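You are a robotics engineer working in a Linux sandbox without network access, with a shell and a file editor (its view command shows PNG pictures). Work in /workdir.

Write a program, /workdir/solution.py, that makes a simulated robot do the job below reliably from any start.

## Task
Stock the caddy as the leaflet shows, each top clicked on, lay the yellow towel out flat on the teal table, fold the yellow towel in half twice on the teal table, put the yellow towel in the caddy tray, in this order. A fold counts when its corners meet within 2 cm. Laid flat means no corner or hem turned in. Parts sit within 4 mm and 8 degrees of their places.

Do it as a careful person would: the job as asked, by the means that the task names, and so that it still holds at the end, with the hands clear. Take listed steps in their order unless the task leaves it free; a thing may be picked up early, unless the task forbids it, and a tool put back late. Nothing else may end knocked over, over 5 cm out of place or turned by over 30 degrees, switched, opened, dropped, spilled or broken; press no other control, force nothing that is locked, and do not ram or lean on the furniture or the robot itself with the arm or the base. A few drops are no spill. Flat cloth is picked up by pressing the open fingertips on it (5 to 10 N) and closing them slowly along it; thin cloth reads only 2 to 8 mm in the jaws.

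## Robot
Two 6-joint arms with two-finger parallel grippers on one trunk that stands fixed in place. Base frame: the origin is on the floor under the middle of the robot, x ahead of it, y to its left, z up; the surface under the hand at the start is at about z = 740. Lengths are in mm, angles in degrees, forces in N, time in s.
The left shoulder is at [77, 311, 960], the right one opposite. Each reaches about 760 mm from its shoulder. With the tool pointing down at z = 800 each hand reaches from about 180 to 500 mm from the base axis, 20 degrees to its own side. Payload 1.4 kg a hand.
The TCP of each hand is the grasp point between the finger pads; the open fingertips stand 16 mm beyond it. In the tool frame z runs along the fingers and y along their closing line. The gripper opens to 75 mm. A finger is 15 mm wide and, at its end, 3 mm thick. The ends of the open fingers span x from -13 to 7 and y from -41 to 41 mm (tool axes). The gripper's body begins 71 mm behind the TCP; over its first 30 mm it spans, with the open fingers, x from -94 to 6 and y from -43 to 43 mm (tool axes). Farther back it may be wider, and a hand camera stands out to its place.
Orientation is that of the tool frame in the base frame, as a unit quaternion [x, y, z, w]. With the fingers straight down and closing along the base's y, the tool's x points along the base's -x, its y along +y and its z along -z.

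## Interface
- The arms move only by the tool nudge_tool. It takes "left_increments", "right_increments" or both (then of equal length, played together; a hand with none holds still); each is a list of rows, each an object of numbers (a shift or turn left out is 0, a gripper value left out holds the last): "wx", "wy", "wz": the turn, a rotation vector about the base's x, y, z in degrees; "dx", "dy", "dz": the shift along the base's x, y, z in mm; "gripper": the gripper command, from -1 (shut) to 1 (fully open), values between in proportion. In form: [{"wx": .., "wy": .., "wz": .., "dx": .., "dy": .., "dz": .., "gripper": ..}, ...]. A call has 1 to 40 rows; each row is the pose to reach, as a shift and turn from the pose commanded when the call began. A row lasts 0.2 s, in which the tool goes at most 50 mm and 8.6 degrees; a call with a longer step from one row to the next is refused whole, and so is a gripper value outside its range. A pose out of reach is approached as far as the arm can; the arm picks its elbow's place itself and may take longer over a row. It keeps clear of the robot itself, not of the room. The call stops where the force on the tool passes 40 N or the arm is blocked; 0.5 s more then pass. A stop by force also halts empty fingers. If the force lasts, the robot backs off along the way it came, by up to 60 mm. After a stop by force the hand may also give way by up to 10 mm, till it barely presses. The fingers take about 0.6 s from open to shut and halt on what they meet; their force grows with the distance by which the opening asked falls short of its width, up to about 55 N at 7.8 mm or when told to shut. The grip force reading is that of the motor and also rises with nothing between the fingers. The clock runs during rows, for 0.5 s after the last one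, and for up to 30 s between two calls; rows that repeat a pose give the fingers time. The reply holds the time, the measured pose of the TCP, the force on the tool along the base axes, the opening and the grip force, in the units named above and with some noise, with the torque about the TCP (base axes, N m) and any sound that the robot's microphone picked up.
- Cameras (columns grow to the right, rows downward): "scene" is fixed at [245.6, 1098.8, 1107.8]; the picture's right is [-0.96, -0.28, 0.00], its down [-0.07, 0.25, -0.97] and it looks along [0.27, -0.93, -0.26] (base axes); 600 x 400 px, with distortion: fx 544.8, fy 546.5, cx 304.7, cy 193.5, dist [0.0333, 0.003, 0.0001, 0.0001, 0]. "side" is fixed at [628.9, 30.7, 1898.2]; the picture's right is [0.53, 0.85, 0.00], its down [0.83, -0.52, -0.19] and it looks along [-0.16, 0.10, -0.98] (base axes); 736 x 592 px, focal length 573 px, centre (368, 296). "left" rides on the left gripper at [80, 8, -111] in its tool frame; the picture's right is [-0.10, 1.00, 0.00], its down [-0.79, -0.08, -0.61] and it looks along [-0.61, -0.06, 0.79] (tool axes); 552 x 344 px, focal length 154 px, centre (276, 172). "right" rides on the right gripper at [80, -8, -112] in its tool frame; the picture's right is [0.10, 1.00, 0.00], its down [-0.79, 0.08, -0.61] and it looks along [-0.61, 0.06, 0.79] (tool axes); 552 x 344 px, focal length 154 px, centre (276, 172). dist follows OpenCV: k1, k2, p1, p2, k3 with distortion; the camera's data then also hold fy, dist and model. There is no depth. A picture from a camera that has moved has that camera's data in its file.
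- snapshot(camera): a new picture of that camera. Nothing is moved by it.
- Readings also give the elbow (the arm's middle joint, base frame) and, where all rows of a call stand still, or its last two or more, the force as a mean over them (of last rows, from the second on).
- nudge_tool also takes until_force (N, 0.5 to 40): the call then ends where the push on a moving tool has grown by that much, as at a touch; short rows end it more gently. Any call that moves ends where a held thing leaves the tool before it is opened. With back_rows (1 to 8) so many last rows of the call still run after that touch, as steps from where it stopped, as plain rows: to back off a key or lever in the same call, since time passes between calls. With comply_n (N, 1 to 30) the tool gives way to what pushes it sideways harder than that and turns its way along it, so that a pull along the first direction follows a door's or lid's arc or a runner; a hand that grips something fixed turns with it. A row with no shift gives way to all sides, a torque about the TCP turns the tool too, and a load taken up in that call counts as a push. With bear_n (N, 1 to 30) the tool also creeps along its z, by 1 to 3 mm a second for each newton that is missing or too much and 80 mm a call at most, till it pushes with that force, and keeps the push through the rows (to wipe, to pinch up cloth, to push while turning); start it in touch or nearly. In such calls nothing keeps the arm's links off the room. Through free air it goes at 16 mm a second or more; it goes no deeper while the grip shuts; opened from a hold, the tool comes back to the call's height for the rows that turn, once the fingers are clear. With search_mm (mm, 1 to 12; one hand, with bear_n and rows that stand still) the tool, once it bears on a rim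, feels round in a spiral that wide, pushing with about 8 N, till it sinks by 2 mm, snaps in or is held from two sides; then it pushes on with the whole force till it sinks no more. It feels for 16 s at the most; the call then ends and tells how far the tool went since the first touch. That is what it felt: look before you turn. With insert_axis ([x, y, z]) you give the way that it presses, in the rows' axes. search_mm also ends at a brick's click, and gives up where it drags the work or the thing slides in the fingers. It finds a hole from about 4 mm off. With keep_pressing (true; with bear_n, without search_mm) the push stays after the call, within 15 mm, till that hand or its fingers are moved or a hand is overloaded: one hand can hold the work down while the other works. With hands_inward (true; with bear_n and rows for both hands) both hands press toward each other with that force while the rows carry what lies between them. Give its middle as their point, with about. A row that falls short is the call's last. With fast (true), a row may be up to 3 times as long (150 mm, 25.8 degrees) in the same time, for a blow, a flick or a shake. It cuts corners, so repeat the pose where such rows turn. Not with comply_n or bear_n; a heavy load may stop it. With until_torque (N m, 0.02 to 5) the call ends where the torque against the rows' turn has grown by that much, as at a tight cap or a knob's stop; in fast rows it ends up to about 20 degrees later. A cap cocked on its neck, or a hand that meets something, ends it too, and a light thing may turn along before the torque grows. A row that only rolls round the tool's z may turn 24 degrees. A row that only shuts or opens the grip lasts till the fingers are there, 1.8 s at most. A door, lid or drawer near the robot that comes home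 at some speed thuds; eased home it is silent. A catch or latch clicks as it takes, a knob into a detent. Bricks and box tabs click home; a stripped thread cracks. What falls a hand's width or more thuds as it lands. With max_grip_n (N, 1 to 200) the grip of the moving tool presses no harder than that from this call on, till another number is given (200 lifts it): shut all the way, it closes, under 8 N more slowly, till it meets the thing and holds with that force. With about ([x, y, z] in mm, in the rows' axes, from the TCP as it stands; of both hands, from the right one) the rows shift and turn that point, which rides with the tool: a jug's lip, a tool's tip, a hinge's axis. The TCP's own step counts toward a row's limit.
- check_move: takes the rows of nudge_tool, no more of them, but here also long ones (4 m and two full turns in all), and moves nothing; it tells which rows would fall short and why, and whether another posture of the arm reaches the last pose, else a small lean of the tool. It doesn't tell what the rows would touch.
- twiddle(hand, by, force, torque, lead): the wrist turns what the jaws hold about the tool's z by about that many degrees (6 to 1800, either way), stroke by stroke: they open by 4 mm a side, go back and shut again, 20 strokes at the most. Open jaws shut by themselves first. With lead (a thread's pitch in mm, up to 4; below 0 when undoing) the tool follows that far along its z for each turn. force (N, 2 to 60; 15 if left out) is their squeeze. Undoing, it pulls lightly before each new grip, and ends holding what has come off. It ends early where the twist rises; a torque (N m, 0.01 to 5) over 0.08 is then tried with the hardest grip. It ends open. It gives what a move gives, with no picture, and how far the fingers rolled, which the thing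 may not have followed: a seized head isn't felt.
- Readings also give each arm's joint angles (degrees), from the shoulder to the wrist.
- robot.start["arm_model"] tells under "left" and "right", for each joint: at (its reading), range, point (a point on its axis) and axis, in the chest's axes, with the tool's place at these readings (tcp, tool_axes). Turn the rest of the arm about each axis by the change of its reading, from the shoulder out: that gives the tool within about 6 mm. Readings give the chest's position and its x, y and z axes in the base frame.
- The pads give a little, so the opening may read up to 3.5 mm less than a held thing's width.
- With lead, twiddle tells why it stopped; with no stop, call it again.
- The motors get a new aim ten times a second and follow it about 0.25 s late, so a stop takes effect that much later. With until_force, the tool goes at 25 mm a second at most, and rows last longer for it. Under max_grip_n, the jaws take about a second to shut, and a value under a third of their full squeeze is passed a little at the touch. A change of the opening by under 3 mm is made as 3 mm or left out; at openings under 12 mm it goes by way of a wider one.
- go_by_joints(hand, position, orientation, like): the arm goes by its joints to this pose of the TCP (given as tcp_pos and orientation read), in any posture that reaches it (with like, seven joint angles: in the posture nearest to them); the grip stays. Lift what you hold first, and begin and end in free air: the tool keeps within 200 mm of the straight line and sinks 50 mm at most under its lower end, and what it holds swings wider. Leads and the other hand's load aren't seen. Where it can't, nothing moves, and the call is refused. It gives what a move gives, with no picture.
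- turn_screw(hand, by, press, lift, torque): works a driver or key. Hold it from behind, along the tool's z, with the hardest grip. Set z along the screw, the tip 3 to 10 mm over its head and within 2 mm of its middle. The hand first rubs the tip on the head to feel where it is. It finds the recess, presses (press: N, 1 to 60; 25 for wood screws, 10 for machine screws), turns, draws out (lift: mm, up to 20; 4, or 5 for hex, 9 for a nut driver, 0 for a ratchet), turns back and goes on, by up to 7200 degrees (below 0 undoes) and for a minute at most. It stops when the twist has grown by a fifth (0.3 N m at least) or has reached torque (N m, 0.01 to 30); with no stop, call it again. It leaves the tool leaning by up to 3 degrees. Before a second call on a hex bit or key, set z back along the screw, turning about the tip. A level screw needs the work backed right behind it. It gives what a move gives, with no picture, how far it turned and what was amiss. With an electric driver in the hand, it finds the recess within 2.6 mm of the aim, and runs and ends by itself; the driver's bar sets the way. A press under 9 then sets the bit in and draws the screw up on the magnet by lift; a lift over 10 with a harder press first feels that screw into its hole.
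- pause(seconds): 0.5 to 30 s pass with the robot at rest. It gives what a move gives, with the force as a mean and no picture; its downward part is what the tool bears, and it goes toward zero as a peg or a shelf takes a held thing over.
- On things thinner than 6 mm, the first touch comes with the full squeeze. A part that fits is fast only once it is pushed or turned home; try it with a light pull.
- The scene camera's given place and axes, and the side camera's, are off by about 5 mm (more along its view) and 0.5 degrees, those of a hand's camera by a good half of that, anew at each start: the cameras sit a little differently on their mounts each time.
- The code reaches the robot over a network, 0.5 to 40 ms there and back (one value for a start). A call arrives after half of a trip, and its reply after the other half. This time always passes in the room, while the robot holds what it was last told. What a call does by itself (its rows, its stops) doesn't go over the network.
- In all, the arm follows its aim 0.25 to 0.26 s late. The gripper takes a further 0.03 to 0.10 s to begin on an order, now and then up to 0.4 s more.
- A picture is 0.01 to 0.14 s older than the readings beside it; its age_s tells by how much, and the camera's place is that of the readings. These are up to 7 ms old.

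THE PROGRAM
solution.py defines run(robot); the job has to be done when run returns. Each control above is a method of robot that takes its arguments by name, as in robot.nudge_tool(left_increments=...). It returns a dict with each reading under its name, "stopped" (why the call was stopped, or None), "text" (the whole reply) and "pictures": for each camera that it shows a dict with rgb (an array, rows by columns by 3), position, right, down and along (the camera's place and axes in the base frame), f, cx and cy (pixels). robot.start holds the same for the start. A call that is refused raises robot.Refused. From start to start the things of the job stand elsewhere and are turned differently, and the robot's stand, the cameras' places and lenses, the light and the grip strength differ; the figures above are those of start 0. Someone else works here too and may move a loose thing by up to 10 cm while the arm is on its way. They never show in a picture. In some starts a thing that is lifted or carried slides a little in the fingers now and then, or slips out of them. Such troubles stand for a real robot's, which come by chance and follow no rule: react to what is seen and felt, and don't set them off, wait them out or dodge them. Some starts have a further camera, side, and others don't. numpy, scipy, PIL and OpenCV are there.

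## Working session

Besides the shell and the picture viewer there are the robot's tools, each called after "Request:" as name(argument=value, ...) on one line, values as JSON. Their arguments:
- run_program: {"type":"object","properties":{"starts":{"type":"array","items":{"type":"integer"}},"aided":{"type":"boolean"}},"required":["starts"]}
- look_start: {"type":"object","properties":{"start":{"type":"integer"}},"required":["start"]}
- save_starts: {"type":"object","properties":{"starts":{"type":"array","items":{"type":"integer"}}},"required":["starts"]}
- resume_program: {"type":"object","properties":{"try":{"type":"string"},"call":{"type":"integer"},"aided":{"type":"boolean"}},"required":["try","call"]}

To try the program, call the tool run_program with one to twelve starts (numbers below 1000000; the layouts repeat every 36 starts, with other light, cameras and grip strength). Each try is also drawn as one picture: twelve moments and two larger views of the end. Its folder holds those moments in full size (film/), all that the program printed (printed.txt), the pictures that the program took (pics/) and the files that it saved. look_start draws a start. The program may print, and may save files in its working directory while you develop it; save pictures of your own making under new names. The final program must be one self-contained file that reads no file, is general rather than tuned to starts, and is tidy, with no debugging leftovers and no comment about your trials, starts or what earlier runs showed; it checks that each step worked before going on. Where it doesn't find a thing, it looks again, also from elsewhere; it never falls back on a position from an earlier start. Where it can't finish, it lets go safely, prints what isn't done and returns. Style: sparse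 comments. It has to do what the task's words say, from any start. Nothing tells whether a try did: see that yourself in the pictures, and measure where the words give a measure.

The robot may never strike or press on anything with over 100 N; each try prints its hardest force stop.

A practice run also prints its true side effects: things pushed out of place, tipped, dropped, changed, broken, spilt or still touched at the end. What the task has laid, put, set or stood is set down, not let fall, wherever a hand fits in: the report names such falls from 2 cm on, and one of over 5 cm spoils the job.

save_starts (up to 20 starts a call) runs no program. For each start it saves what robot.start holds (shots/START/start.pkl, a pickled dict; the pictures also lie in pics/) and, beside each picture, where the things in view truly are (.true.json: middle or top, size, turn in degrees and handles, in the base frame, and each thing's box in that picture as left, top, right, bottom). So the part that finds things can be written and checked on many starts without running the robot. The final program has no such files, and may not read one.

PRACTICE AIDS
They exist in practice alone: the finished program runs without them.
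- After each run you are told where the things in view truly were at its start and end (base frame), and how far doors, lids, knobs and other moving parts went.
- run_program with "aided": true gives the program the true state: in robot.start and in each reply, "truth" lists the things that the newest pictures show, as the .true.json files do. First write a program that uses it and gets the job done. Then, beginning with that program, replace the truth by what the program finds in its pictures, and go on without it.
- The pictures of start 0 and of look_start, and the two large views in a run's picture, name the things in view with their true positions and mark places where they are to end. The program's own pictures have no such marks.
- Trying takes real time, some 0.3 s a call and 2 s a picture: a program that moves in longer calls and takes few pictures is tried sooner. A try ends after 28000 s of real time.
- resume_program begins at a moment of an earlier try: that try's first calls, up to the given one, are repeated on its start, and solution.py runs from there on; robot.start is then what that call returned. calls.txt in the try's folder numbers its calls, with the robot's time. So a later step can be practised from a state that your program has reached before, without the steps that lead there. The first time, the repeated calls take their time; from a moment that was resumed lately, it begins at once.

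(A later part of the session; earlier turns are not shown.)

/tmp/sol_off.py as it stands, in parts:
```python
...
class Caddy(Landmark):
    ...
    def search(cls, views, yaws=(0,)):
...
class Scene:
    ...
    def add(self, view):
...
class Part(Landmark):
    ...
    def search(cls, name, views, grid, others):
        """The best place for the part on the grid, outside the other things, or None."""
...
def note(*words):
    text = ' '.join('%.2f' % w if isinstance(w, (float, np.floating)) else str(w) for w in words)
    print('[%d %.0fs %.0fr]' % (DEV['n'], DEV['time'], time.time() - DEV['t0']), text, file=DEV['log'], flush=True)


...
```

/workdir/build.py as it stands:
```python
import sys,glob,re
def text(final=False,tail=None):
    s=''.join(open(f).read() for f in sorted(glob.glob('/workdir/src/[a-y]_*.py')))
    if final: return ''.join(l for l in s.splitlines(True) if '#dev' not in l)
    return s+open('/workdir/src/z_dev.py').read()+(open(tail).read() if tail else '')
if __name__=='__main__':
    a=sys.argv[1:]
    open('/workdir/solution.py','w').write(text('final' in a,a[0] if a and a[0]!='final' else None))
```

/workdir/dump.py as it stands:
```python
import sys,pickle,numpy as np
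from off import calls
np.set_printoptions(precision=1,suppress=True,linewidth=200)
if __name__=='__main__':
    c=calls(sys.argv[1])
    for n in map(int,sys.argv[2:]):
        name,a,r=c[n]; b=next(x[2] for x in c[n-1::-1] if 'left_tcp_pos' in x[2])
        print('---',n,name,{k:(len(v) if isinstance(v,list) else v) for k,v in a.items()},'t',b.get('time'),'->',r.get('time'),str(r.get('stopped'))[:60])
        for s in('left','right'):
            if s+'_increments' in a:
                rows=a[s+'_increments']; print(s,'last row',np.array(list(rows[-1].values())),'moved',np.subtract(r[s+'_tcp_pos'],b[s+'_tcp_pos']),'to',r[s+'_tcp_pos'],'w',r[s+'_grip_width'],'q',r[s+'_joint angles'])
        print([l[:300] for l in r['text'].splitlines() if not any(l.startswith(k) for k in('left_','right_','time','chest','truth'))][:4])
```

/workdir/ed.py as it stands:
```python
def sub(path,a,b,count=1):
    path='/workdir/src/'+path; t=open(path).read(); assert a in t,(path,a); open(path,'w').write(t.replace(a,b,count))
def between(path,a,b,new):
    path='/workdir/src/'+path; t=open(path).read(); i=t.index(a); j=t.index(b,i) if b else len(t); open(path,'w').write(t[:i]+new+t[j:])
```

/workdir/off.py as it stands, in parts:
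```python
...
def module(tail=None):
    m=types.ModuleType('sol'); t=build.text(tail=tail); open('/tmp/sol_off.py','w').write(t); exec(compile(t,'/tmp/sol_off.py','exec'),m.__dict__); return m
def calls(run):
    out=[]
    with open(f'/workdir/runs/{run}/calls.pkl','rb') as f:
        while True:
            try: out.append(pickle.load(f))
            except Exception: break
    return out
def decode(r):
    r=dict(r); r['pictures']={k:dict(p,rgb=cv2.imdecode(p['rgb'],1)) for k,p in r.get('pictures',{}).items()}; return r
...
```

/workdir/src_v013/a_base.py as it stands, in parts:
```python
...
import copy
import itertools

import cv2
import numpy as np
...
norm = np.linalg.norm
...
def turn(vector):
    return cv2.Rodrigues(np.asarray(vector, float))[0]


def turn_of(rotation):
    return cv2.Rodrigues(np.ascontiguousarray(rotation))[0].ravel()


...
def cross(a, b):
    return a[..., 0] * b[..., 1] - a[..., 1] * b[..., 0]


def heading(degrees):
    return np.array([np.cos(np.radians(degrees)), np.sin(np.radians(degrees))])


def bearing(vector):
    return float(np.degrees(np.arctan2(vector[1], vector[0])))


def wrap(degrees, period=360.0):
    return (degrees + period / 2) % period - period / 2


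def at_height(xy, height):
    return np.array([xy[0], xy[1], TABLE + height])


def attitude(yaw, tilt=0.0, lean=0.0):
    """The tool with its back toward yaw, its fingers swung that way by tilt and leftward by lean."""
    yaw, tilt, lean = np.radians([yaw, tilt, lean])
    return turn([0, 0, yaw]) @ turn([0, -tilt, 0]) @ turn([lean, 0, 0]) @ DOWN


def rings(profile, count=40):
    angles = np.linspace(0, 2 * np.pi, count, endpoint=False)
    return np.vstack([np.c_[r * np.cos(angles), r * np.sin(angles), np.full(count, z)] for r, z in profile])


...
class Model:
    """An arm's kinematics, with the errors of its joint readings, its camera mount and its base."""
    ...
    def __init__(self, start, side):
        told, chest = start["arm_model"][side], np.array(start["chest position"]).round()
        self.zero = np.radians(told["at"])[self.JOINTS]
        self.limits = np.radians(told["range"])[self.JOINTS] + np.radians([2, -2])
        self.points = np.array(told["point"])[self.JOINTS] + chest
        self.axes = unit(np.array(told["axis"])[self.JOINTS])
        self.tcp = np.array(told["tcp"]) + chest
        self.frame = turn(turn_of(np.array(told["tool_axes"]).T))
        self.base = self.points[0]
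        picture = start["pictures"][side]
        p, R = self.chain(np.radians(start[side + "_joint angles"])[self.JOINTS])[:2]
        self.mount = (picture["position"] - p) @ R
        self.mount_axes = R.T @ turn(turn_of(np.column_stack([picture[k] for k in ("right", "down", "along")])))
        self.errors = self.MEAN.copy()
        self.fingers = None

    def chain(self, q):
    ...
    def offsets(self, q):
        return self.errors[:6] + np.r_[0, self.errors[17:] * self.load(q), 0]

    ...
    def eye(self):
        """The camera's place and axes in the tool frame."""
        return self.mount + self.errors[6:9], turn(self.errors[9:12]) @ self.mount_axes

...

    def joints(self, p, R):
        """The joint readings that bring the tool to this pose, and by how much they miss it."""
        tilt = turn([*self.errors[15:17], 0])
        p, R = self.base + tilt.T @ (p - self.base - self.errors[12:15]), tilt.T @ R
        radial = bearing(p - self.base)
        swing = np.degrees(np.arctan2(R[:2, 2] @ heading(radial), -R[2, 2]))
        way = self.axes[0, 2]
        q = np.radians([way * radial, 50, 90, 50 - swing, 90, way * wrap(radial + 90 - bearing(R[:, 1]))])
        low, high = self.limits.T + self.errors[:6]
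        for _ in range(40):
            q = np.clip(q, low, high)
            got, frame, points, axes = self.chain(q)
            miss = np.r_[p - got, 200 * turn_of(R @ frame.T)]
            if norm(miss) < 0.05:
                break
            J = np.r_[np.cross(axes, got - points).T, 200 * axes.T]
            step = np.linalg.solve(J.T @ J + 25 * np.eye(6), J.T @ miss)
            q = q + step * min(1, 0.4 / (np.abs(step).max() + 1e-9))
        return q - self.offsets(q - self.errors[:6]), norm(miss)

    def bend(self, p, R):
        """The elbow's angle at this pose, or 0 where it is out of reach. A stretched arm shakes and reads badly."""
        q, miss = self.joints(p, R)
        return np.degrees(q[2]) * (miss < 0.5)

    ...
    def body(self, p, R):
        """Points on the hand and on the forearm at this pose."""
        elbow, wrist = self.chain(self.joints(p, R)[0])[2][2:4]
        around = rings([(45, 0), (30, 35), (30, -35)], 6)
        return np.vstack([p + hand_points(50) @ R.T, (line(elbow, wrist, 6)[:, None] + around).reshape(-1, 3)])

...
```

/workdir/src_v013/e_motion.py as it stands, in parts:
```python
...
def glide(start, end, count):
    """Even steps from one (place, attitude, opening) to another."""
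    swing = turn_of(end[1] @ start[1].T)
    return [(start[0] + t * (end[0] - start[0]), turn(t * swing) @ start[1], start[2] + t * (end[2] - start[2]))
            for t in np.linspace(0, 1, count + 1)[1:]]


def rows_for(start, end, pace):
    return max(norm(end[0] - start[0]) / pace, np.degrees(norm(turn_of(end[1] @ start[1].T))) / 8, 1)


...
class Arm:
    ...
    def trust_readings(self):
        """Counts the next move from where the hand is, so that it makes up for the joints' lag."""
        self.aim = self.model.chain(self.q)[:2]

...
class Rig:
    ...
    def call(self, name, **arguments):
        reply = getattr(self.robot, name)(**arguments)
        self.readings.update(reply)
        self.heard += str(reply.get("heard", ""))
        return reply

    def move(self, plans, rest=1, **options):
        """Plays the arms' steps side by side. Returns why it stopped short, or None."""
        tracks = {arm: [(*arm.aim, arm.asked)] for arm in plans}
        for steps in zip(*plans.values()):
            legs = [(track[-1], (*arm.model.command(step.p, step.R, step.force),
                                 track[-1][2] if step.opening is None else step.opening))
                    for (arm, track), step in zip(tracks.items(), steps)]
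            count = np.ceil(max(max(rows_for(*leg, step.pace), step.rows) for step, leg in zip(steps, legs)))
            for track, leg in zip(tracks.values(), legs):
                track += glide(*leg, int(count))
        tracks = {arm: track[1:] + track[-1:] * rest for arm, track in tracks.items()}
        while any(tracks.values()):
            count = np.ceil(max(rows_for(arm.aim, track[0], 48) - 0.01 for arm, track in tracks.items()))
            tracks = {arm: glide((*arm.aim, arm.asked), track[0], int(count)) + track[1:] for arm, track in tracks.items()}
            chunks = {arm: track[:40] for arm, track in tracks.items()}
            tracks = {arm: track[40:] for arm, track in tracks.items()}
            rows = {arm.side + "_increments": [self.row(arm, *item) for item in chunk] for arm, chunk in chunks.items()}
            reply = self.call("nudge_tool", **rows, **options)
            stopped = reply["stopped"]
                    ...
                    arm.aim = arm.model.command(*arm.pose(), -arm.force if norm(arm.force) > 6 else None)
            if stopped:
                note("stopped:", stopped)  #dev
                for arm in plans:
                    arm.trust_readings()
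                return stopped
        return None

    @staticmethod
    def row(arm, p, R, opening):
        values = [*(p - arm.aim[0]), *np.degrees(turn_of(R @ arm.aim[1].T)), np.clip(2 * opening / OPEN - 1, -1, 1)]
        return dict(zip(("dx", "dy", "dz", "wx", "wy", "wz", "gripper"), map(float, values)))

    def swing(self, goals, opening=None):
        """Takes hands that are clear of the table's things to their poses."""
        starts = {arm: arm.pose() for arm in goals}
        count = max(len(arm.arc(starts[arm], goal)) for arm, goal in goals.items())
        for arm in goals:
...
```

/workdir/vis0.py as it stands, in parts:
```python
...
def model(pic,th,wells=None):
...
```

View /workdir/v/a.png

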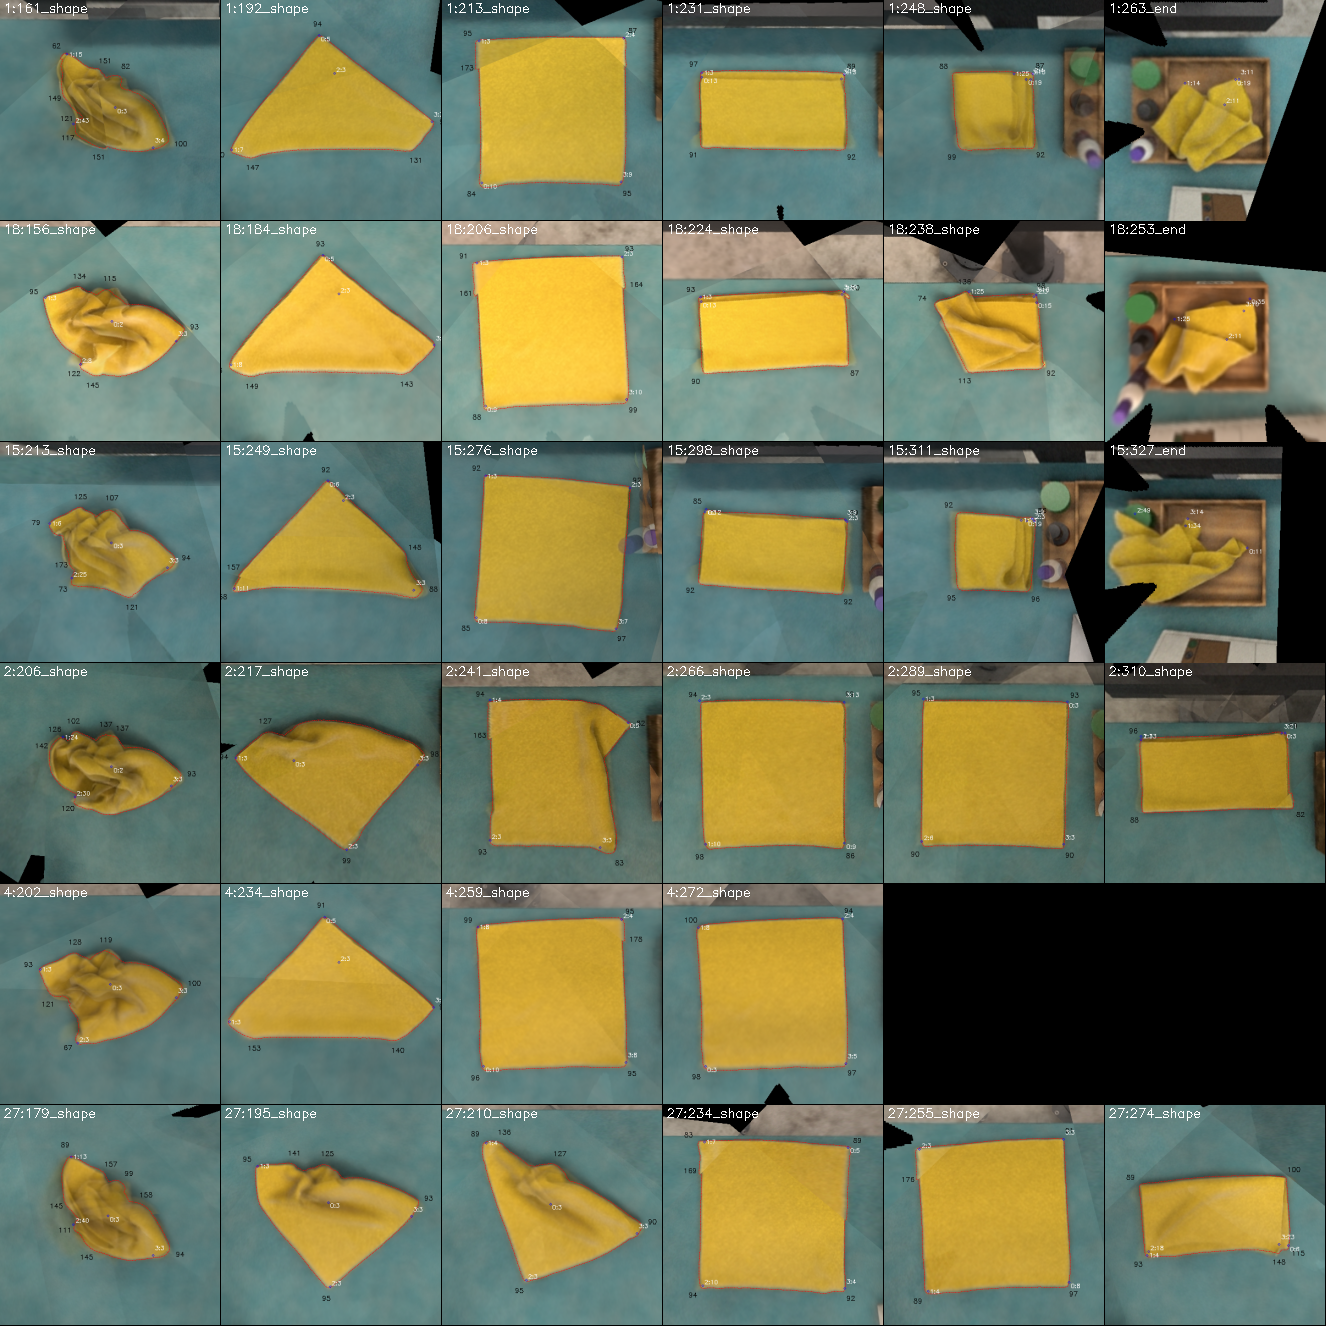

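View /workdir/runs/013_start1/film.png

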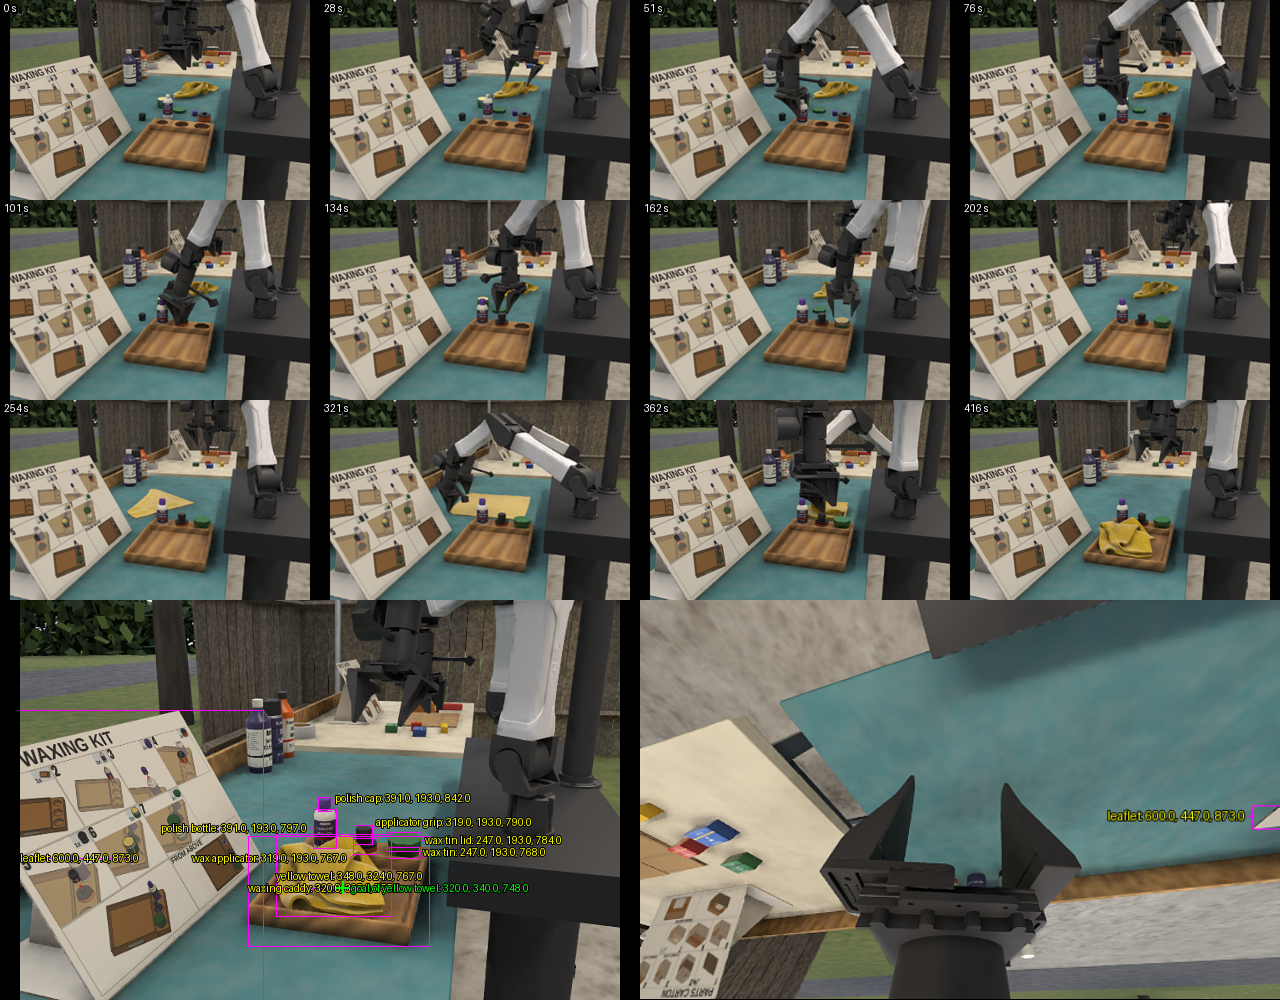

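```bash
cd /workdir; cat off.py | head -60; cat > t48.py <<'E'
import off,glob,re
for run in sorted(glob.glob('runs/013_start*')):
    C=off.calls(run.split('/')[1]) if True else None
    last=0
    for n,(name,a,r) in enumerate(C):
        if 'text' in r and ('out of reach' in r['text'] or r.get('stopped')):
            rows=len(a.get('left_increments') or a.get('right_increments') or [])
            print(run[5:],n,rows,'dt %.1f'%(r['time']-last),r.get('stopped'),[l[:230] for l in r['text'].splitlines() if 'reach' in l or 'ended' in l or 'row' in l])
            keys=[k for k in r if not k.startswith(('left','right'))]
        last=r.get('time',last)
print(keys)
E
python3 t48.py | cut -c1-420 | head -50
```

```text
import os; os.environ['OMP_NUM_THREADS']='1'; os.environ['OPENBLAS_NUM_THREADS']='1'
import build,types,pickle,sys,numpy as np,cv2
def module(tail=None):
    m=types.ModuleType('sol'); t=build.text(tail=tail); open('/tmp/sol_off.py','w').write(t); exec(compile(t,'/tmp/sol_off.py','exec'),m.__dict__); return m
def calls(run):
    out=[]
    with open(f'/workdir/runs/{run}/calls.pkl','rb') as f:
        while True:
            try: out.append(pickle.load(f))
            except Exception: break
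    return out
def decode(r):
    r=dict(r); r['pictures']={k:dict(p,rgb=cv2.imdecode(p['rgb'],1)) for k,p in r.get('pictures',{}).items()}; return r
class End(BaseException): pass
class Replay:
    class Refused(Exception): pass
    def __init__(s,run,m,stop=None):
        s.c=calls(run); s.m=m; s.start=decode(s.c[0][2]); s.i=0; s.stop=stop or len(s.c); m.DEV['n']=0; s.see(s.start)
    def see(s,r):
        if 'truth' in r: s.m.DEV['truth']={t['name']:t for t in r['truth']}
        s.m.DEV['time']=r.get('time',s.m.DEV['time'])
    def __getattr__(s,name):
        def call(**a):
            s.i+=1; s.m.DEV['n']=s.i
            if s.i>=min(s.stop+1,len(s.c)): raise End('end')
            n,aa,r=s.c[s.i]
            if n!=name or aa.get('camera')!=a.get('camera'): raise End(f'diverged at {s.i}: {n} vs {name}')
            if 'refused' in r: raise s.Refused(r['refused'])
            s.see(r); return decode(r)
        return call
013_start0 242 40 dt 1.4 None ['right hand out of reach, approached as far as the arm can: row 2 (row 2: joint 4 at its end (1 is at the shoulder); short by 5.0 mm and 1.0 degrees)']
013_start0 262 22 dt 4.1 None ['left hand out of reach, approached as far as the arm can: row 17 (row 17: the arm would meet the other arm; short by 31.0 mm and 3.0 degrees)']
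013_start0 266 9 dt 1.4 None ['left hand out of reach, approached as far as the arm can: row 1 (row 1: the arm would meet the other arm; short by 40.0 mm and 2.0 degrees)']
013_start0 267 40 dt 1.0 None ['left hand out of reach, approached as far as the arm can: row 2 (row 2: the arm would meet the other arm; short by 4.0 mm and 0.0 degrees)']
013_start0 268 29 dt 0.7 None ['left hand out of reach, approached as far as the arm can: row 1 (row 1: the arm would meet the other arm; short by 41.0 mm and 1.0 degrees)']
013_start0 269 9 dt 0.8 None ['left hand out of reach, approached as far as the arm can: row 1 (row 1: the arm would meet the other arm; short by 38.0 mm and 1.0 degrees)']
013_start0 273 9 dt 1.4 None ['left hand out of reach, approached as far as the arm can: row 1 (row 1: the arm would meet the other arm; short by 12.0 mm and 0.0 degrees)']
013_start0 322 30 dt 1.6 stopped in row 4 (left hand): the held thing left the tool; the commanded pose is now the measured one ['stopped in row 4 (left hand): the held thing left the tool; the commanded pose is now the measured one']
013_start1 228 9 dt 1.5 None ["left hand out of reach, approached as far as the arm can: row 1 (row 1: the arm would meet the robot's body; short by 15.0 mm and 0.0 degrees)"]
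013_start12 262 40 dt 1.2 None ['right hand out of reach, approached as far as the arm can: row 1 (row 1: joint 4 at its end (1 is at the shoulder); short by 4.0 mm and 1.0 degrees)']
013_start12 274 21 dt 3.0 None ['left hand out of reach, approached as far as the arm can: row 2 (row 2: the arm would meet the other arm; short by 14.0 mm and 2.0 degrees)', 'right hand out of reach, approached as far as the arm can: row 2 (row 2: the arm would meet the other arm; short by 18.0 mm and 5.0 degrees)']
013_start12 277 19 dt 3.1 None ['left hand out of reach, approached as far as the arm can: row 12 (row 12: the arm would meet the other arm; short by 3.0 mm and 0.0 degrees)']
013_start12 284 21 dt 1.2 None ['left hand out of reach, approached as far as the arm can: row 2 (row 2: the arm would meet the other arm; short by 22.0 mm and 2.0 degrees)', 'right hand out of reach, approached as far as the arm can: row 2 (row 2: the arm would meet the other arm; short by 11.0 mm and 3.0 degrees)']
013_start12 294 23 dt 2.5 None ['left hand out of reach, approached as far as the arm can: row 9 (row 9: joint 4 at its end (1 is at the shoulder); short by 15.0 mm and 5.0 degrees)']
013_start15 110 3 dt 6.0 stopped in row 3 (left hand): it sank and bears again, or is held from two sides; the commanded pose is now the measured one ['stopped in row 3 (left hand): it sank and bears again, or is held from two sides; the commanded pose is now the measured one']
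013_start15 312 11 dt 1.4 None ['right hand out of reach, approached as far as the arm can: row 2 (row 2: joint 4 at its end (1 is at the shoulder); short by 9.0 mm and 3.0 degrees)']
013_start18 106 3 dt 5.3 stopped in row 3 (left hand): it sank and bears again, or is held from two sides; the commanded pose is now the measured one ['stopped in row 3 (left hand): it sank and bears again, or is held from two sides; the commanded pose is now the measured one']
013_start2 124 3 dt 4.0 stopped in row 3 (left hand): it sank and bears again, or is held from two sides; the commanded pose is now the measured one ['stopped in row 3 (left hand): it sank and bears again, or is held from two sides; the commanded pose is now the measured one']
013_start2 191 3 dt 2.0 stopped in row 3 (left hand): it sank and bears again, or is held from two sides; the commanded pose is now the measured one ['stopped in row 3 (left hand): it sank and bears again, or is held from two sides; the commanded pose is now the measured one']
013_start2 203 23 dt 2.3 None ['right hand out of reach, approached as far as the arm can: row 7 (row 7: joint 4 at its end (1 is at the shoulder); short by 8.0 mm and 6.0 degrees)']
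013_start2 207 18 dt 5.8 None ['right hand out of reach, approached as far as the arm can: row 6 (row 6: joint 4 at its end (1 is at the shoulder); short by 7.0 mm and 6.0 degrees)']
013_start22 32 11 dt 1.9 stopped in row 5 (left hand): the held thing left the tool; the commanded pose is now the measured one ['stopped in row 5 (left hand): the held thing left the tool; the commanded pose is now the measured one']
013_start27 175 25 dt 3.2 None ['right hand out of reach, approached as far as the arm can: row 13 (row 13: joint 4 at its end (1 is at the shoulder); short by 4.0 mm and 3.0 degrees)']
013_start27 275 18 dt 1.7 None ['right hand out of reach, approached as far as the arm can: row 4 (row 4: joint 4 at its end (1 is at the shoulder); short by 11.0 mm and 8.0 degrees)']
013_start3 87 4 dt 1.3 None ["right hand out of reach, approached as far as the arm can: row 3 (row 3: the arm would meet the robot's body; short by 5.0 mm and 0.0 degrees)"]
013_start3 89 2 dt 1.4 None ["right hand out of reach, approached as far as the arm can: row 1 (row 1: the arm would meet the robot's body; short by 7.0 mm and 0.0 degrees)"]
013_start3 90 2 dt 0.7 None ["right hand out of reach, approached as far as the arm can: row 1 (row 1: the arm would meet the robot's body; short by 10.0 mm and 1.0 degrees)"]
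013_start3 91 6 dt 1.1 None ["right hand out of reach, approached as far as the arm can: row 3 (row 3: the arm would meet the robot's body; short by 3.0 mm and 0.0 degrees)"]
013_start3 116 3 dt 2.4 stopped in row 3 (left hand): it sank and bears again, or is held from two sides; the commanded pose is now the measured one ['stopped in row 3 (left hand): it sank and bears again, or is held from two sides; the commanded pose is now the measured one']
013_start3 176 20 dt 3.5 None ['left hand out of reach, approached as far as the arm can: row 12 (row 12: joint 4 at its end (1 is at the shoulder); short by 3.0 mm and 7.0 degrees)']
013_start3 224 40 dt 2.0 None ['right hand out of reach, approached as far as the arm can: row 5 (row 5: joint 4 at its end (1 is at the shoulder); short by 8.0 mm and 3.0 degrees)']
013_start3 225 12 dt 2.1 stopped in row 7 (left hand): the held thing left the tool; the commanded pose is now the measured one ['stopped in row 7 (left hand): the held thing left the tool; the commanded pose is now the measured one']
013_start3 226 20 dt 1.3 None ['left hand out of reach, approached as far as the arm can: row 3 (row 3: joint 4 at its end (1 is at the shoulder); short by 10.0 mm and 1.0 degrees)']
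013_start3 229 11 dt 1.0 None ['left hand out of reach, approached as far as the arm can: row 1 (row 1: joint 4 at its end (1 is at the shoulder); short by 9.0 mm and 0.0 degrees)']
013_start3 255 40 dt 1.3 None ['right hand out of reach, approached as far as the arm can: row 2 (row 2: joint 4 at its end (1 is at the shoulder); short by 18.0 mm and 5.0 degrees)']
013_start3 280 40 dt 2.0 None ['right hand out of reach, approached as far as the arm can: row 5 (row 5: joint 4 at its end (1 is at the shoulder); short by 8.0 mm and 4.0 degrees)']
013_start3 285 21 dt 2.2 None ['left hand out of reach, approached as far as the arm can: row 7 (row 7: joint 4 at its end (1 is at the shoulder); short by 12.0 mm and 6.0 degrees)']
013_start4 142 3 dt 3.8 stopped in row 3 (left hand): it sank and bears again, or is held from two sides; the commanded pose is now the measured one ['stopped in row 3 (left hand): it sank and bears again, or is held from two sides; the commanded pose is now the measured one']
013_start4 268 31 dt 1.6 stopped in row 5 (right hand): the held thing left the tool; the commanded pose is now the measured one ['stopped in row 5 (right hand): the held thing left the tool; the commanded pose is now the measured one']
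013_start5 120 3 dt 3.7 stopped in row 3 (left hand): it sank and bears again, or is held from two sides; the commanded pose is now the measured one ['stopped in row 3 (left hand): it sank and bears again, or is held from two sides; the commanded pose is now the measured one']
013_start5 277 8 dt 2.0 None ["left hand out of reach, approached as far as the arm can: row 7 (row 7: the arm would meet the robot's body; short by 10.0 mm and 0.0 degrees)"]
013_start5 292 24 dt 2.9 None ['left hand out of reach, approached as far as the arm can: row 11 (row 11: joint 4 at its end (1 is at the shoulder); short by 5.0 mm and 4.0 degrees)']
013_start5 313 40 dt 1.7 None ['right hand out of reach, approached as far as the arm can: row 3 (row 3: joint 4 at its end (1 is at the shoulder); short by 21.0 mm and 5.0 degrees)']
013_start5 324 20 dt 3.9 None ['left hand out of reach, approached as far as the arm can: row 16 (row 16: the arm would meet the other arm; short by 34.0 mm and 3.0 degrees)', 'right hand out of reach, approached as far as the arm can: row 16 (row 16: the arm would meet the other arm; short by 24.0 mm and 0.0 degrees)']
013_start5 328 10 dt 1.4 None ['left hand out of reach, approached as far as the arm can: row 1 (row 1: the arm would meet the other arm; short by 41.0 mm and 1.0 degrees)', 'right hand out of reach, approached as far as the arm can: row 1 (row 1: the arm would meet the other arm; short by 9.0 mm and 0.0 degrees)']
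013_start5 340 40 dt 2.8 None ['right hand out of reach, approached as far as the arm can: row 9 (row 9: joint 4 at its end (1 is at the shoulder); short by 20.0 mm and 6.0 degrees)']
013_start5 341 21 dt 3.3 stopped in row 12 (right hand): the held thing left the tool; the commanded pose is now the measured one ['stopped in row 12 (right hand): the held thing left the tool; the commanded pose is now the measured one']
013_start6 222 40 dt 2.1 None ['right hand out of reach, approached as far as the arm can: row 5 (row 5: joint 4 at its end (1 is at the shoulder); short by 15.0 mm and 8.0 degrees)']
013_start6 225 12 dt 1.5 None ['right hand out of reach, approached as far as the arm can: row 1 (row 1: joint 4 at its end (1 is at the shoulder); short by 17.0 mm and 1.0 degrees)']
013_start6 226 24 dt 2.0 None ['left hand out of reach, approached as far as the arm can: row 5 (row 5: joint 4 at its end (1 is at the shoulder); short by 5.0 mm and 2.0 degrees)']
```

```bash
cd /workdir; cat > t49.py <<'E'
import off,glob,re,numpy as np
m=off.module()
first=True
for run in sorted(glob.glob('runs/013_start*'))[:8]:
    C=off.calls(run.split('/')[1])
    if first: print(C[0][2]['arm_model']['right']['range']); first=False
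    for n,(name,a,r) in enumerate(C):
        if 'text' in r:
          for s in ('left','right'):
            k=re.search(s+r' hand out of reach.*?row (\d+) \(row \d+: (.*?);',r['text'])
            if k and 'other' not in k[2]: print(run[9:],n,s,k[1],k[2][:30],r[s+'_joint angles'],r[s+'_tcp_pos'])
E
python3 t49.py; python3 dump.py 013_start0 242 | cut -c1-600 | head -40
```

```text
[[-148.0, 173.0], [-88.0, 118.0], [0.0, 0.0], [2.0, 175.0], [-88.0, 88.0], [2.0, 178.0], [-118.0, 118.0]]
start0 242 right 2 joint 4 at its end (1 is at th [-1.8, -21.9, 0.0, 82.4, 88.0, 81.8, 37.3] [259.6, -256.1, 1159.4]
start1 228 left 1 the arm would meet the robot's [56.7, 25.4, 0.0, 127.3, 24.3, 87.4, -88.3] [260.7, 60.1, 766.2]
start12 262 right 1 joint 4 at its end (1 is at th [-23.8, -22.2, 0.0, 84.4, 88.7, 85.9, 41.4] [255.6, -341.6, 1147.9]
start12 294 left 9 joint 4 at its end (1 is at th [38.5, 45.7, 0.0, 33.2, 87.2, 89.9, -87.5] [473.7, 27.0, 1016.5]
start15 312 right 2 joint 4 at its end (1 is at th [-11.5, 8.9, 0.0, 91.7, 87.4, 79.5, 54.3] [322.9, -286.3, 1009.8]
start2 203 right 7 joint 4 at its end (1 is at th [-27.9, 41.7, 0.0, 57.9, 88.1, 92.6, -17.1] [380.6, -492.7, 943.9]
start2 207 right 6 joint 4 at its end (1 is at th [5.8, 39.7, 0.0, 63.5, 87.7, 99.8, -49.2] [433.0, -323.7, 942.9]
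start27 175 right 13 joint 4 at its end (1 is at th [12.3, 22.7, 0.0, 71.3, 87.6, 93.0, -43.8] [393.1, -267.5, 1008.8]
start27 275 right 4 joint 4 at its end (1 is at th [17.4, 47.5, 0.0, 47.6, 87.5, 98.2, -60.6] [490.7, -229.9, 944.5]
--- 242 nudge_tool {'left_increments': 40, 'right_increments': 40} t 346.7 -> 348.1 None
left last row [-64.1 -11.5 -53.8   6.3  10.7  -0.9  -1. ] moved [ -5.8 -12.6   2.5] to [266.9, 71.8, 1136.8] w 2.3 q [55.6, -4.4, 0.0, 75.8, 78.8, 93.4, -46.8]
right last row [-66.8  10.5 -54.7   2.2   7.2   1.1  -1. ] moved [ -7.2 -15.5  23.3] to [259.6, -256.1, 1159.4] w 3.0 q [-1.8, -21.9, 0.0, 82.4, 88.0, 81.8, 37.3]
['right hand out of reach, approached as far as the arm can: row 2 (row 2: joint 4 at its end (1 is at the shoulder); short by 5.0 mm and 1.0 degrees)', "left joints allow a turn about the tool's z of: [70.0, -180.0]", "right joints allow a turn about the tool's z of: [80.0, -180.0]"]
```

```bash
cd /workdir; cat > e1.py <<'E'
from ed import *
between('a_base.py','    def joints(self, p, R):','    def bend(self, p, R):','''    def solve(self, p, R, limits, q=None):
        """Joint angles for a pose, and by how much they miss it. At a joint's end the attitude gives way first."""
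        if q is None:
            radial, way = bearing(p - self.base), self.axes[0, 2]
            swing = np.degrees(np.arctan2(R[:2, 2] @ heading(radial), -R[2, 2]))
            q = np.radians([way * radial, 50, 90, 50 - swing, 90, way * wrap(radial + 90 - bearing(R[:, 1]))])
        for _ in range(40):
            q = np.clip(q, *limits)
            got, frame, points, axes = self.chain(q)
            miss = np.r_[p - got, 200 * turn_of(R @ frame.T)]
            J = np.r_[np.cross(axes, got - points).T, 200 * axes.T]
            step = np.linalg.solve(J.T @ J + 25 * np.eye(6), J.T @ miss)
            stuck = np.where(step < 0, q <= limits[0], q >= limits[1])
            if stuck.any():
                weights = np.repeat([1, 0.2], 3)
                J = J * weights[:, None] * ~stuck
                step = np.linalg.solve(J.T @ J + 25 * np.eye(6), J.T @ (weights * miss))
            if norm(step) < 1e-4:
                break
            q = q + step * min(1, 0.4 / np.abs(step).max())
        return np.clip(q, *limits), norm(miss)

    def joints(self, p, R):
        """The joint readings that bring the tool to this pose, and by how much they miss it."""
        tilt = turn([*self.errors[15:17], 0])
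        q, miss = self.solve(self.base + tilt.T @ (p - self.base - self.errors[12:15]), tilt.T @ R,
                             self.limits + self.errors[:6])
        return q - self.offsets(q - self.errors[:6]), miss

    def attainable(self, track):
        """The commanded (place, attitude, opening) items, kept within the joints' ranges."""
        q, items = None, []
        for p, R, opening in track:
            q, miss = self.solve(p, R, self.limits, q)
            items.append((p, R, opening) if miss < 0.5 else (*self.chain(q)[:2], opening))
        return items

''')
sub('a_base.py','self.limits = np.radians(told["range"])[self.JOINTS] + np.radians([2, -2])','self.limits = np.radians(np.add(told["range"], [3, -3]))[self.JOINTS].T')
sub('a_base.py','around = rings([(45, 0), (30, 35), (30, -35)], 6)','around = rings([(70, 0), (45, 55), (45, -55)], 8)')
sub('a_base.py','import itertools\n','import itertools\nimport re\n')
between('e_motion.py','        tracks = {arm: track[1:] + track[-1:] * rest','    @staticmethod\n    def row','''        return self.play({arm: arm.model.attainable(track[1:]) for arm, track in tracks.items()}, rest, options)

    def play(self, tracks, rest, options):
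        tracks, setbacks = {arm: track + track[-1:] * rest for arm, track in tracks.items()}, 0
        while any(tracks.values()):
            chunks = {arm: [(*arm.aim, arm.asked)] for arm in tracks}
            for items in zip(*tracks.values()):
                count = np.ceil(max(rows_for(chunk[-1], item, 48) - 0.01 for chunk, item in zip(chunks.values(), items)))
                for chunk, item in zip(chunks.values(), items):
                    chunk += glide(chunk[-1], item, int(count))
            rows = {arm.side + "_increments": [self.row(arm, *item) for item in chunk[1:41]] for arm, chunk in chunks.items()}
            reply = self.call("nudge_tool", **rows, **options)
            short = dict(re.findall(r"(left|right) hand out of reach.*?row (\\d+)", reply["text"]))
            played = min(map(int, short.values()), default=40)
            for arm, chunk in chunks.items():
                p, R, arm.asked = chunk[:played + 1][-1]
                arm.aim, tracks[arm] = (p, R), chunk[played + 1:][2 * len(short):] or chunk[played + 1:][-1:]
                if arm.side in short or reply["stopped"]:
                    arm.trust_readings()
            setbacks += bool(short)
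            note("short", [l[60:] for l in reply["text"].splitlines() if "out of reach" in l]) if short else None  #dev
            if reply["stopped"] or setbacks > 4:
                note("stopped:", reply["stopped"])  #dev
                return reply["stopped"] or "out of reach"
        return None

''')
sub('e_motion.py','for track, leg in zip(tracks.values(), legs):\n                track += glide(*leg, int(count))','for track, leg in zip(tracks.values(), legs):\n                track += glide(*leg, int(count))')
sub('e_motion.py','return max(norm(end[0] - start[0]) / pace, np.degrees(norm(turn_of(end[1] @ start[1].T))) / 8, 1)','return max(norm(end[0] - start[0]) / pace, np.degrees(norm(turn_of(end[1] @ start[1].T))) / 8, 1)')
E
python3 e1.py; cat mock.py; cat t18.py | head -30; python3 - <<'E'
import off,time,numpy as np
m=off.module()
C=off.calls('013_start1'); s=off.decode(C[0][2])
M=m.Model(s,'right'); t=time.time(); n=0
for x in (200,300,400,500,600):
  row=[]
  for z in (0,100,200,300,380):
    for tilt in (0,30):
      q,miss=M.joints(m.at_height((x,-250),z),m.attitude(0,tilt)); n+=1
      row.append('%3d/%3d/%4.0f'%(np.degrees(q[2]),np.degrees(q[3]),miss))
  print(x,*row)
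print((time.time()-t)/n)
E
```

```text
from surveys import *
import time
m=module()
d=pickle.load(open('cache/009_start0.pkl','rb'))
start0=pickle.load(open('shots/0/start.pkl','rb'))
class Mock:
    class Refused(Exception): pass
    def __init__(s,caddy):
        s.start=start0; s.M={k:m.Model(start0,k) for k in ('left','right')}
        s.q={k:np.radians(start0[k+'_joint angles'])[m.Model.JOINTS] for k in s.M}; s.cmd={k:s.M[k].chain(s.q[k])[:2] for k in s.M}
        s.w={k:75. for k in s.M}; s.near=caddy[0]-169; s.poly=None; s.t=0; s.worst=99; s.apart=999
    def reading(s):
        r={'stopped':None,'text':'','heard':'','time':s.t}
        for k,M in s.M.items():
            r[k+'_joint angles']=list(np.degrees(np.insert(s.q[k],2,0))); r[k+'_tcp_pos']=M.chain(s.q[k])[0]; r[k+'_grip_width']=max(s.w[k],4); r[k+'_contact_force']=[0,0,0]
        return r
    def nudge_tool(s,**a):
        n=0
        for k,M in s.M.items():
            rows=a.get(k+'_increments')
            if not rows: continue
            prev=np.zeros(6); n=len(rows)
            for row in rows:
                v=np.array([row.get(x,0) for x in ('dx','dy','dz','wx','wy','wz')])
                assert m.norm((v-prev)[:3])<=50 and m.norm((v-prev)[3:])<=8.6,(v,prev); prev=v
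            p,R=s.cmd[k]; s.cmd[k]=(p+v[:3],m.turn(np.radians(v[3:]))@R); s.w[k]=(row['gripper']+1)*37.5
            e=M.errors; M.errors=e*0; s.q[k],miss=M.joints(*s.cmd[k]); M.errors=e
            if miss>2: print('MISS',k,miss,s.cmd[k][0])
        s.t+=n*.2+.5; m.DEV['time']=s.t; m.DEV['n']+=1
        s.apart=min(s.apart,m.apart(*[s.M[k].body(*s.M[k].tool(s.q[k])) for k in s.M]))
        return s.reading()
    def snapshot(s,camera):
        p,R,_=s.M[camera].camera(s.q[camera]); im=np.zeros((344,552,3),np.uint8)+90
        px=np.dstack(np.meshgrid(np.arange(552)+.5,np.arange(344)+.5)); rays=(px-[276,172])/154@R[:,:2].T+R[:,2]
        t=(743-p[2])/np.minimum(rays[...,2],-1e-3); xy=p[:2]+t[...,None]*rays[...,:2]
        im[(xy[...,0]>s.near)&(xy[...,0]<s.near+676)&(np.abs(xy[...,1])<1000)]=(80,112,110)
        mask=np.zeros((1200,2000),np.uint8); cv2.fillPoly(mask,[np.int32((s.poly+[0,1000])[:,::-1])],255)
        im[m.sample(mask,xy[...,::-1]+[1000,0])>128]=(190,160,25)
        return {'pictures':{camera:dict(rgb=im,f=154.,cx=276.,cy=172.)}}
def rect(c,a,b,yaw=0): return np.array([[a,b],[-a,b],[-a,-b],[a,-b]])/2@m.turn([0,0,np.radians(yaw)])[:2,:2].T+c
def trial(caddy,towel,verbose=False):
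    rob=Mock(caddy); m.DEV['n']=0; cell=m.Cell(rob); sc=cell.scene; sc.caddy=m.Caddy(caddy); sc.register=lambda v:None; sc.edges['near']=m.TableEdge((rob.near,0),(-1,0),1300)
    for a in cell.arms: a.model.fingers=1
    for n in ('bottle','applicator','tin'): sc.parts[n]=m.Part(n,sc.caddy.well(n),8)
    sc.leaflet=m.Leaflet((caddy[0]+150,caddy[1]),0)
    rob.poly=np.array([[-50,-150],[-70,-60],[-60,40],[0,160],[100,60],[120,-70],[50,-90]])+towel; sc.towel=m.Heap(rob.poly)
    m.held=lambda *a:None; m.show=lambda *a:None
    h=m.Folder(cell); lg=h.let_go
    def let_go(arms,*a):
        who=sys._getframe(1).f_code.co_name; tips=[h.tip(a) for a in arms]; lg(arms,*a); print('   released in',who,tips)
        c=rob.poly.mean(0)
        if who=='drag': rob.poly=rob.poly+tips[0][:2]-rob.poly[3]
        elif who=='hang_out': rob.poly=rect([tips[0][0]-146,(tips[0][1]+tips[1][1])/2 if tips[0][1]-tips[1][1]<330 else tips[0][1]-135],332,332,2)
        elif who=='fold_over' and len(tips)==2: rob.poly=rect(c+[81*np.sign(tips[0][0]-c[0]),0],170,332,2)
        elif who=='fold_over': rob.poly=rect(c+[0,81],170,170,2)
    h.let_go=let_go
    tip=h.tip
    def limited(arm):
        p=tip(arm)
        if arm is h.right and p[2]>1000: p[1]=max(p[1],tip(h.left)[1]-295)
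        return p
    h.tip=limited
    t=time.time(); h.run(); print(caddy,'sim',rob.t,'calls',m.DEV['n'],'cpu',time.time()-t,'apart',rob.apart)
if __name__=='__main__':
    for c,t in (((420,155),(380,-400)),((470,305),(506,-260)),((320,405),(371,-170)),((320,155),(350,-427))): trial(c,np.array(t))
from off import *; import time
m=module()
for st in (0,2,3,4,15,18,20,22,24,27,28,32):
    c=m.Cell(Replay(f'007_start{st}',m)); m.note=lambda *a:None; c.survey(); S=m.Stocker(c); t=time.time(); out=[]
    class Stop(Exception): pass
    def pick(arm,part,R): out.append('%s:relay %s t%d'%(part.name,arm.side[0],round(np.degrees(np.arccos(-R[2,2]))))); return True
    def sd(arm,xy,R): c.scene.parts[name]=m.Part(name,xy)
    S.pick=pick; S.set_down=sd
    for b,tp in S.PAIRS:
        for name,base in((b,None),(tp,b)):
            for k in range(3):
                pl=S.plan_direct(c.scene.parts[name],base)
                if pl: break
                try: S.relay(c.scene.parts[name])
                except m.Failure as e: out.append(str(e)); break
            g=S.goal(name,base)[0]; c.scene.parts[name]=m.Part(name,g,g[2]-740)
            if pl: out.append('%s t%d y%d>%d'%(name[:3],round(np.degrees(np.arccos(-pl[1][2,2]))),m.bearing(pl[1][:,1])-90,m.bearing(pl[2][:,1])-90))
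    print(st,'%.0fs'%(time.time()-t),' | '.join(out))
200 154/  8/   0 172/-14/  34 146/ 42/   0 166/ 31/   0 128/ 68/   0 143/ 56/   0 109/ 84/  36 118/ 74/   0  95/ 84/ 123  97/ 84/  20
300 130/ 19/   0 161/-27/   0 124/ 43/   0 152/ 11/   0 109/ 66/   0 134/ 39/   0  89/ 84/  16 110/ 61/   0  80/ 84/  82  86/ 79/   0
400 102/ 33/   0 137/-15/   0  96/ 51/   0 131/  9/   0  81/ 72/   0 116/ 33/   0  66/ 84/  30  94/ 56/   0  59/ 84/  84  67/ 76/   0
500  63/ 53/   0 110/ -2/   0  55/ 69/   0 105/ 16/   0  40/ 84/  14  91/ 37/   0  38/ 84/  63  67/ 61/   0  31/ 84/ 109  30/ 84/   7
600   5/ 81/  51  76/ 15/   0   5/ 84/  46  70/ 31/   0   5/ 84/  68  51/ 52/   0   5/ 84/ 103  10/ 82/  27   5/ 84/ 135  11/ 84/  64
0.0018433237075805664
```

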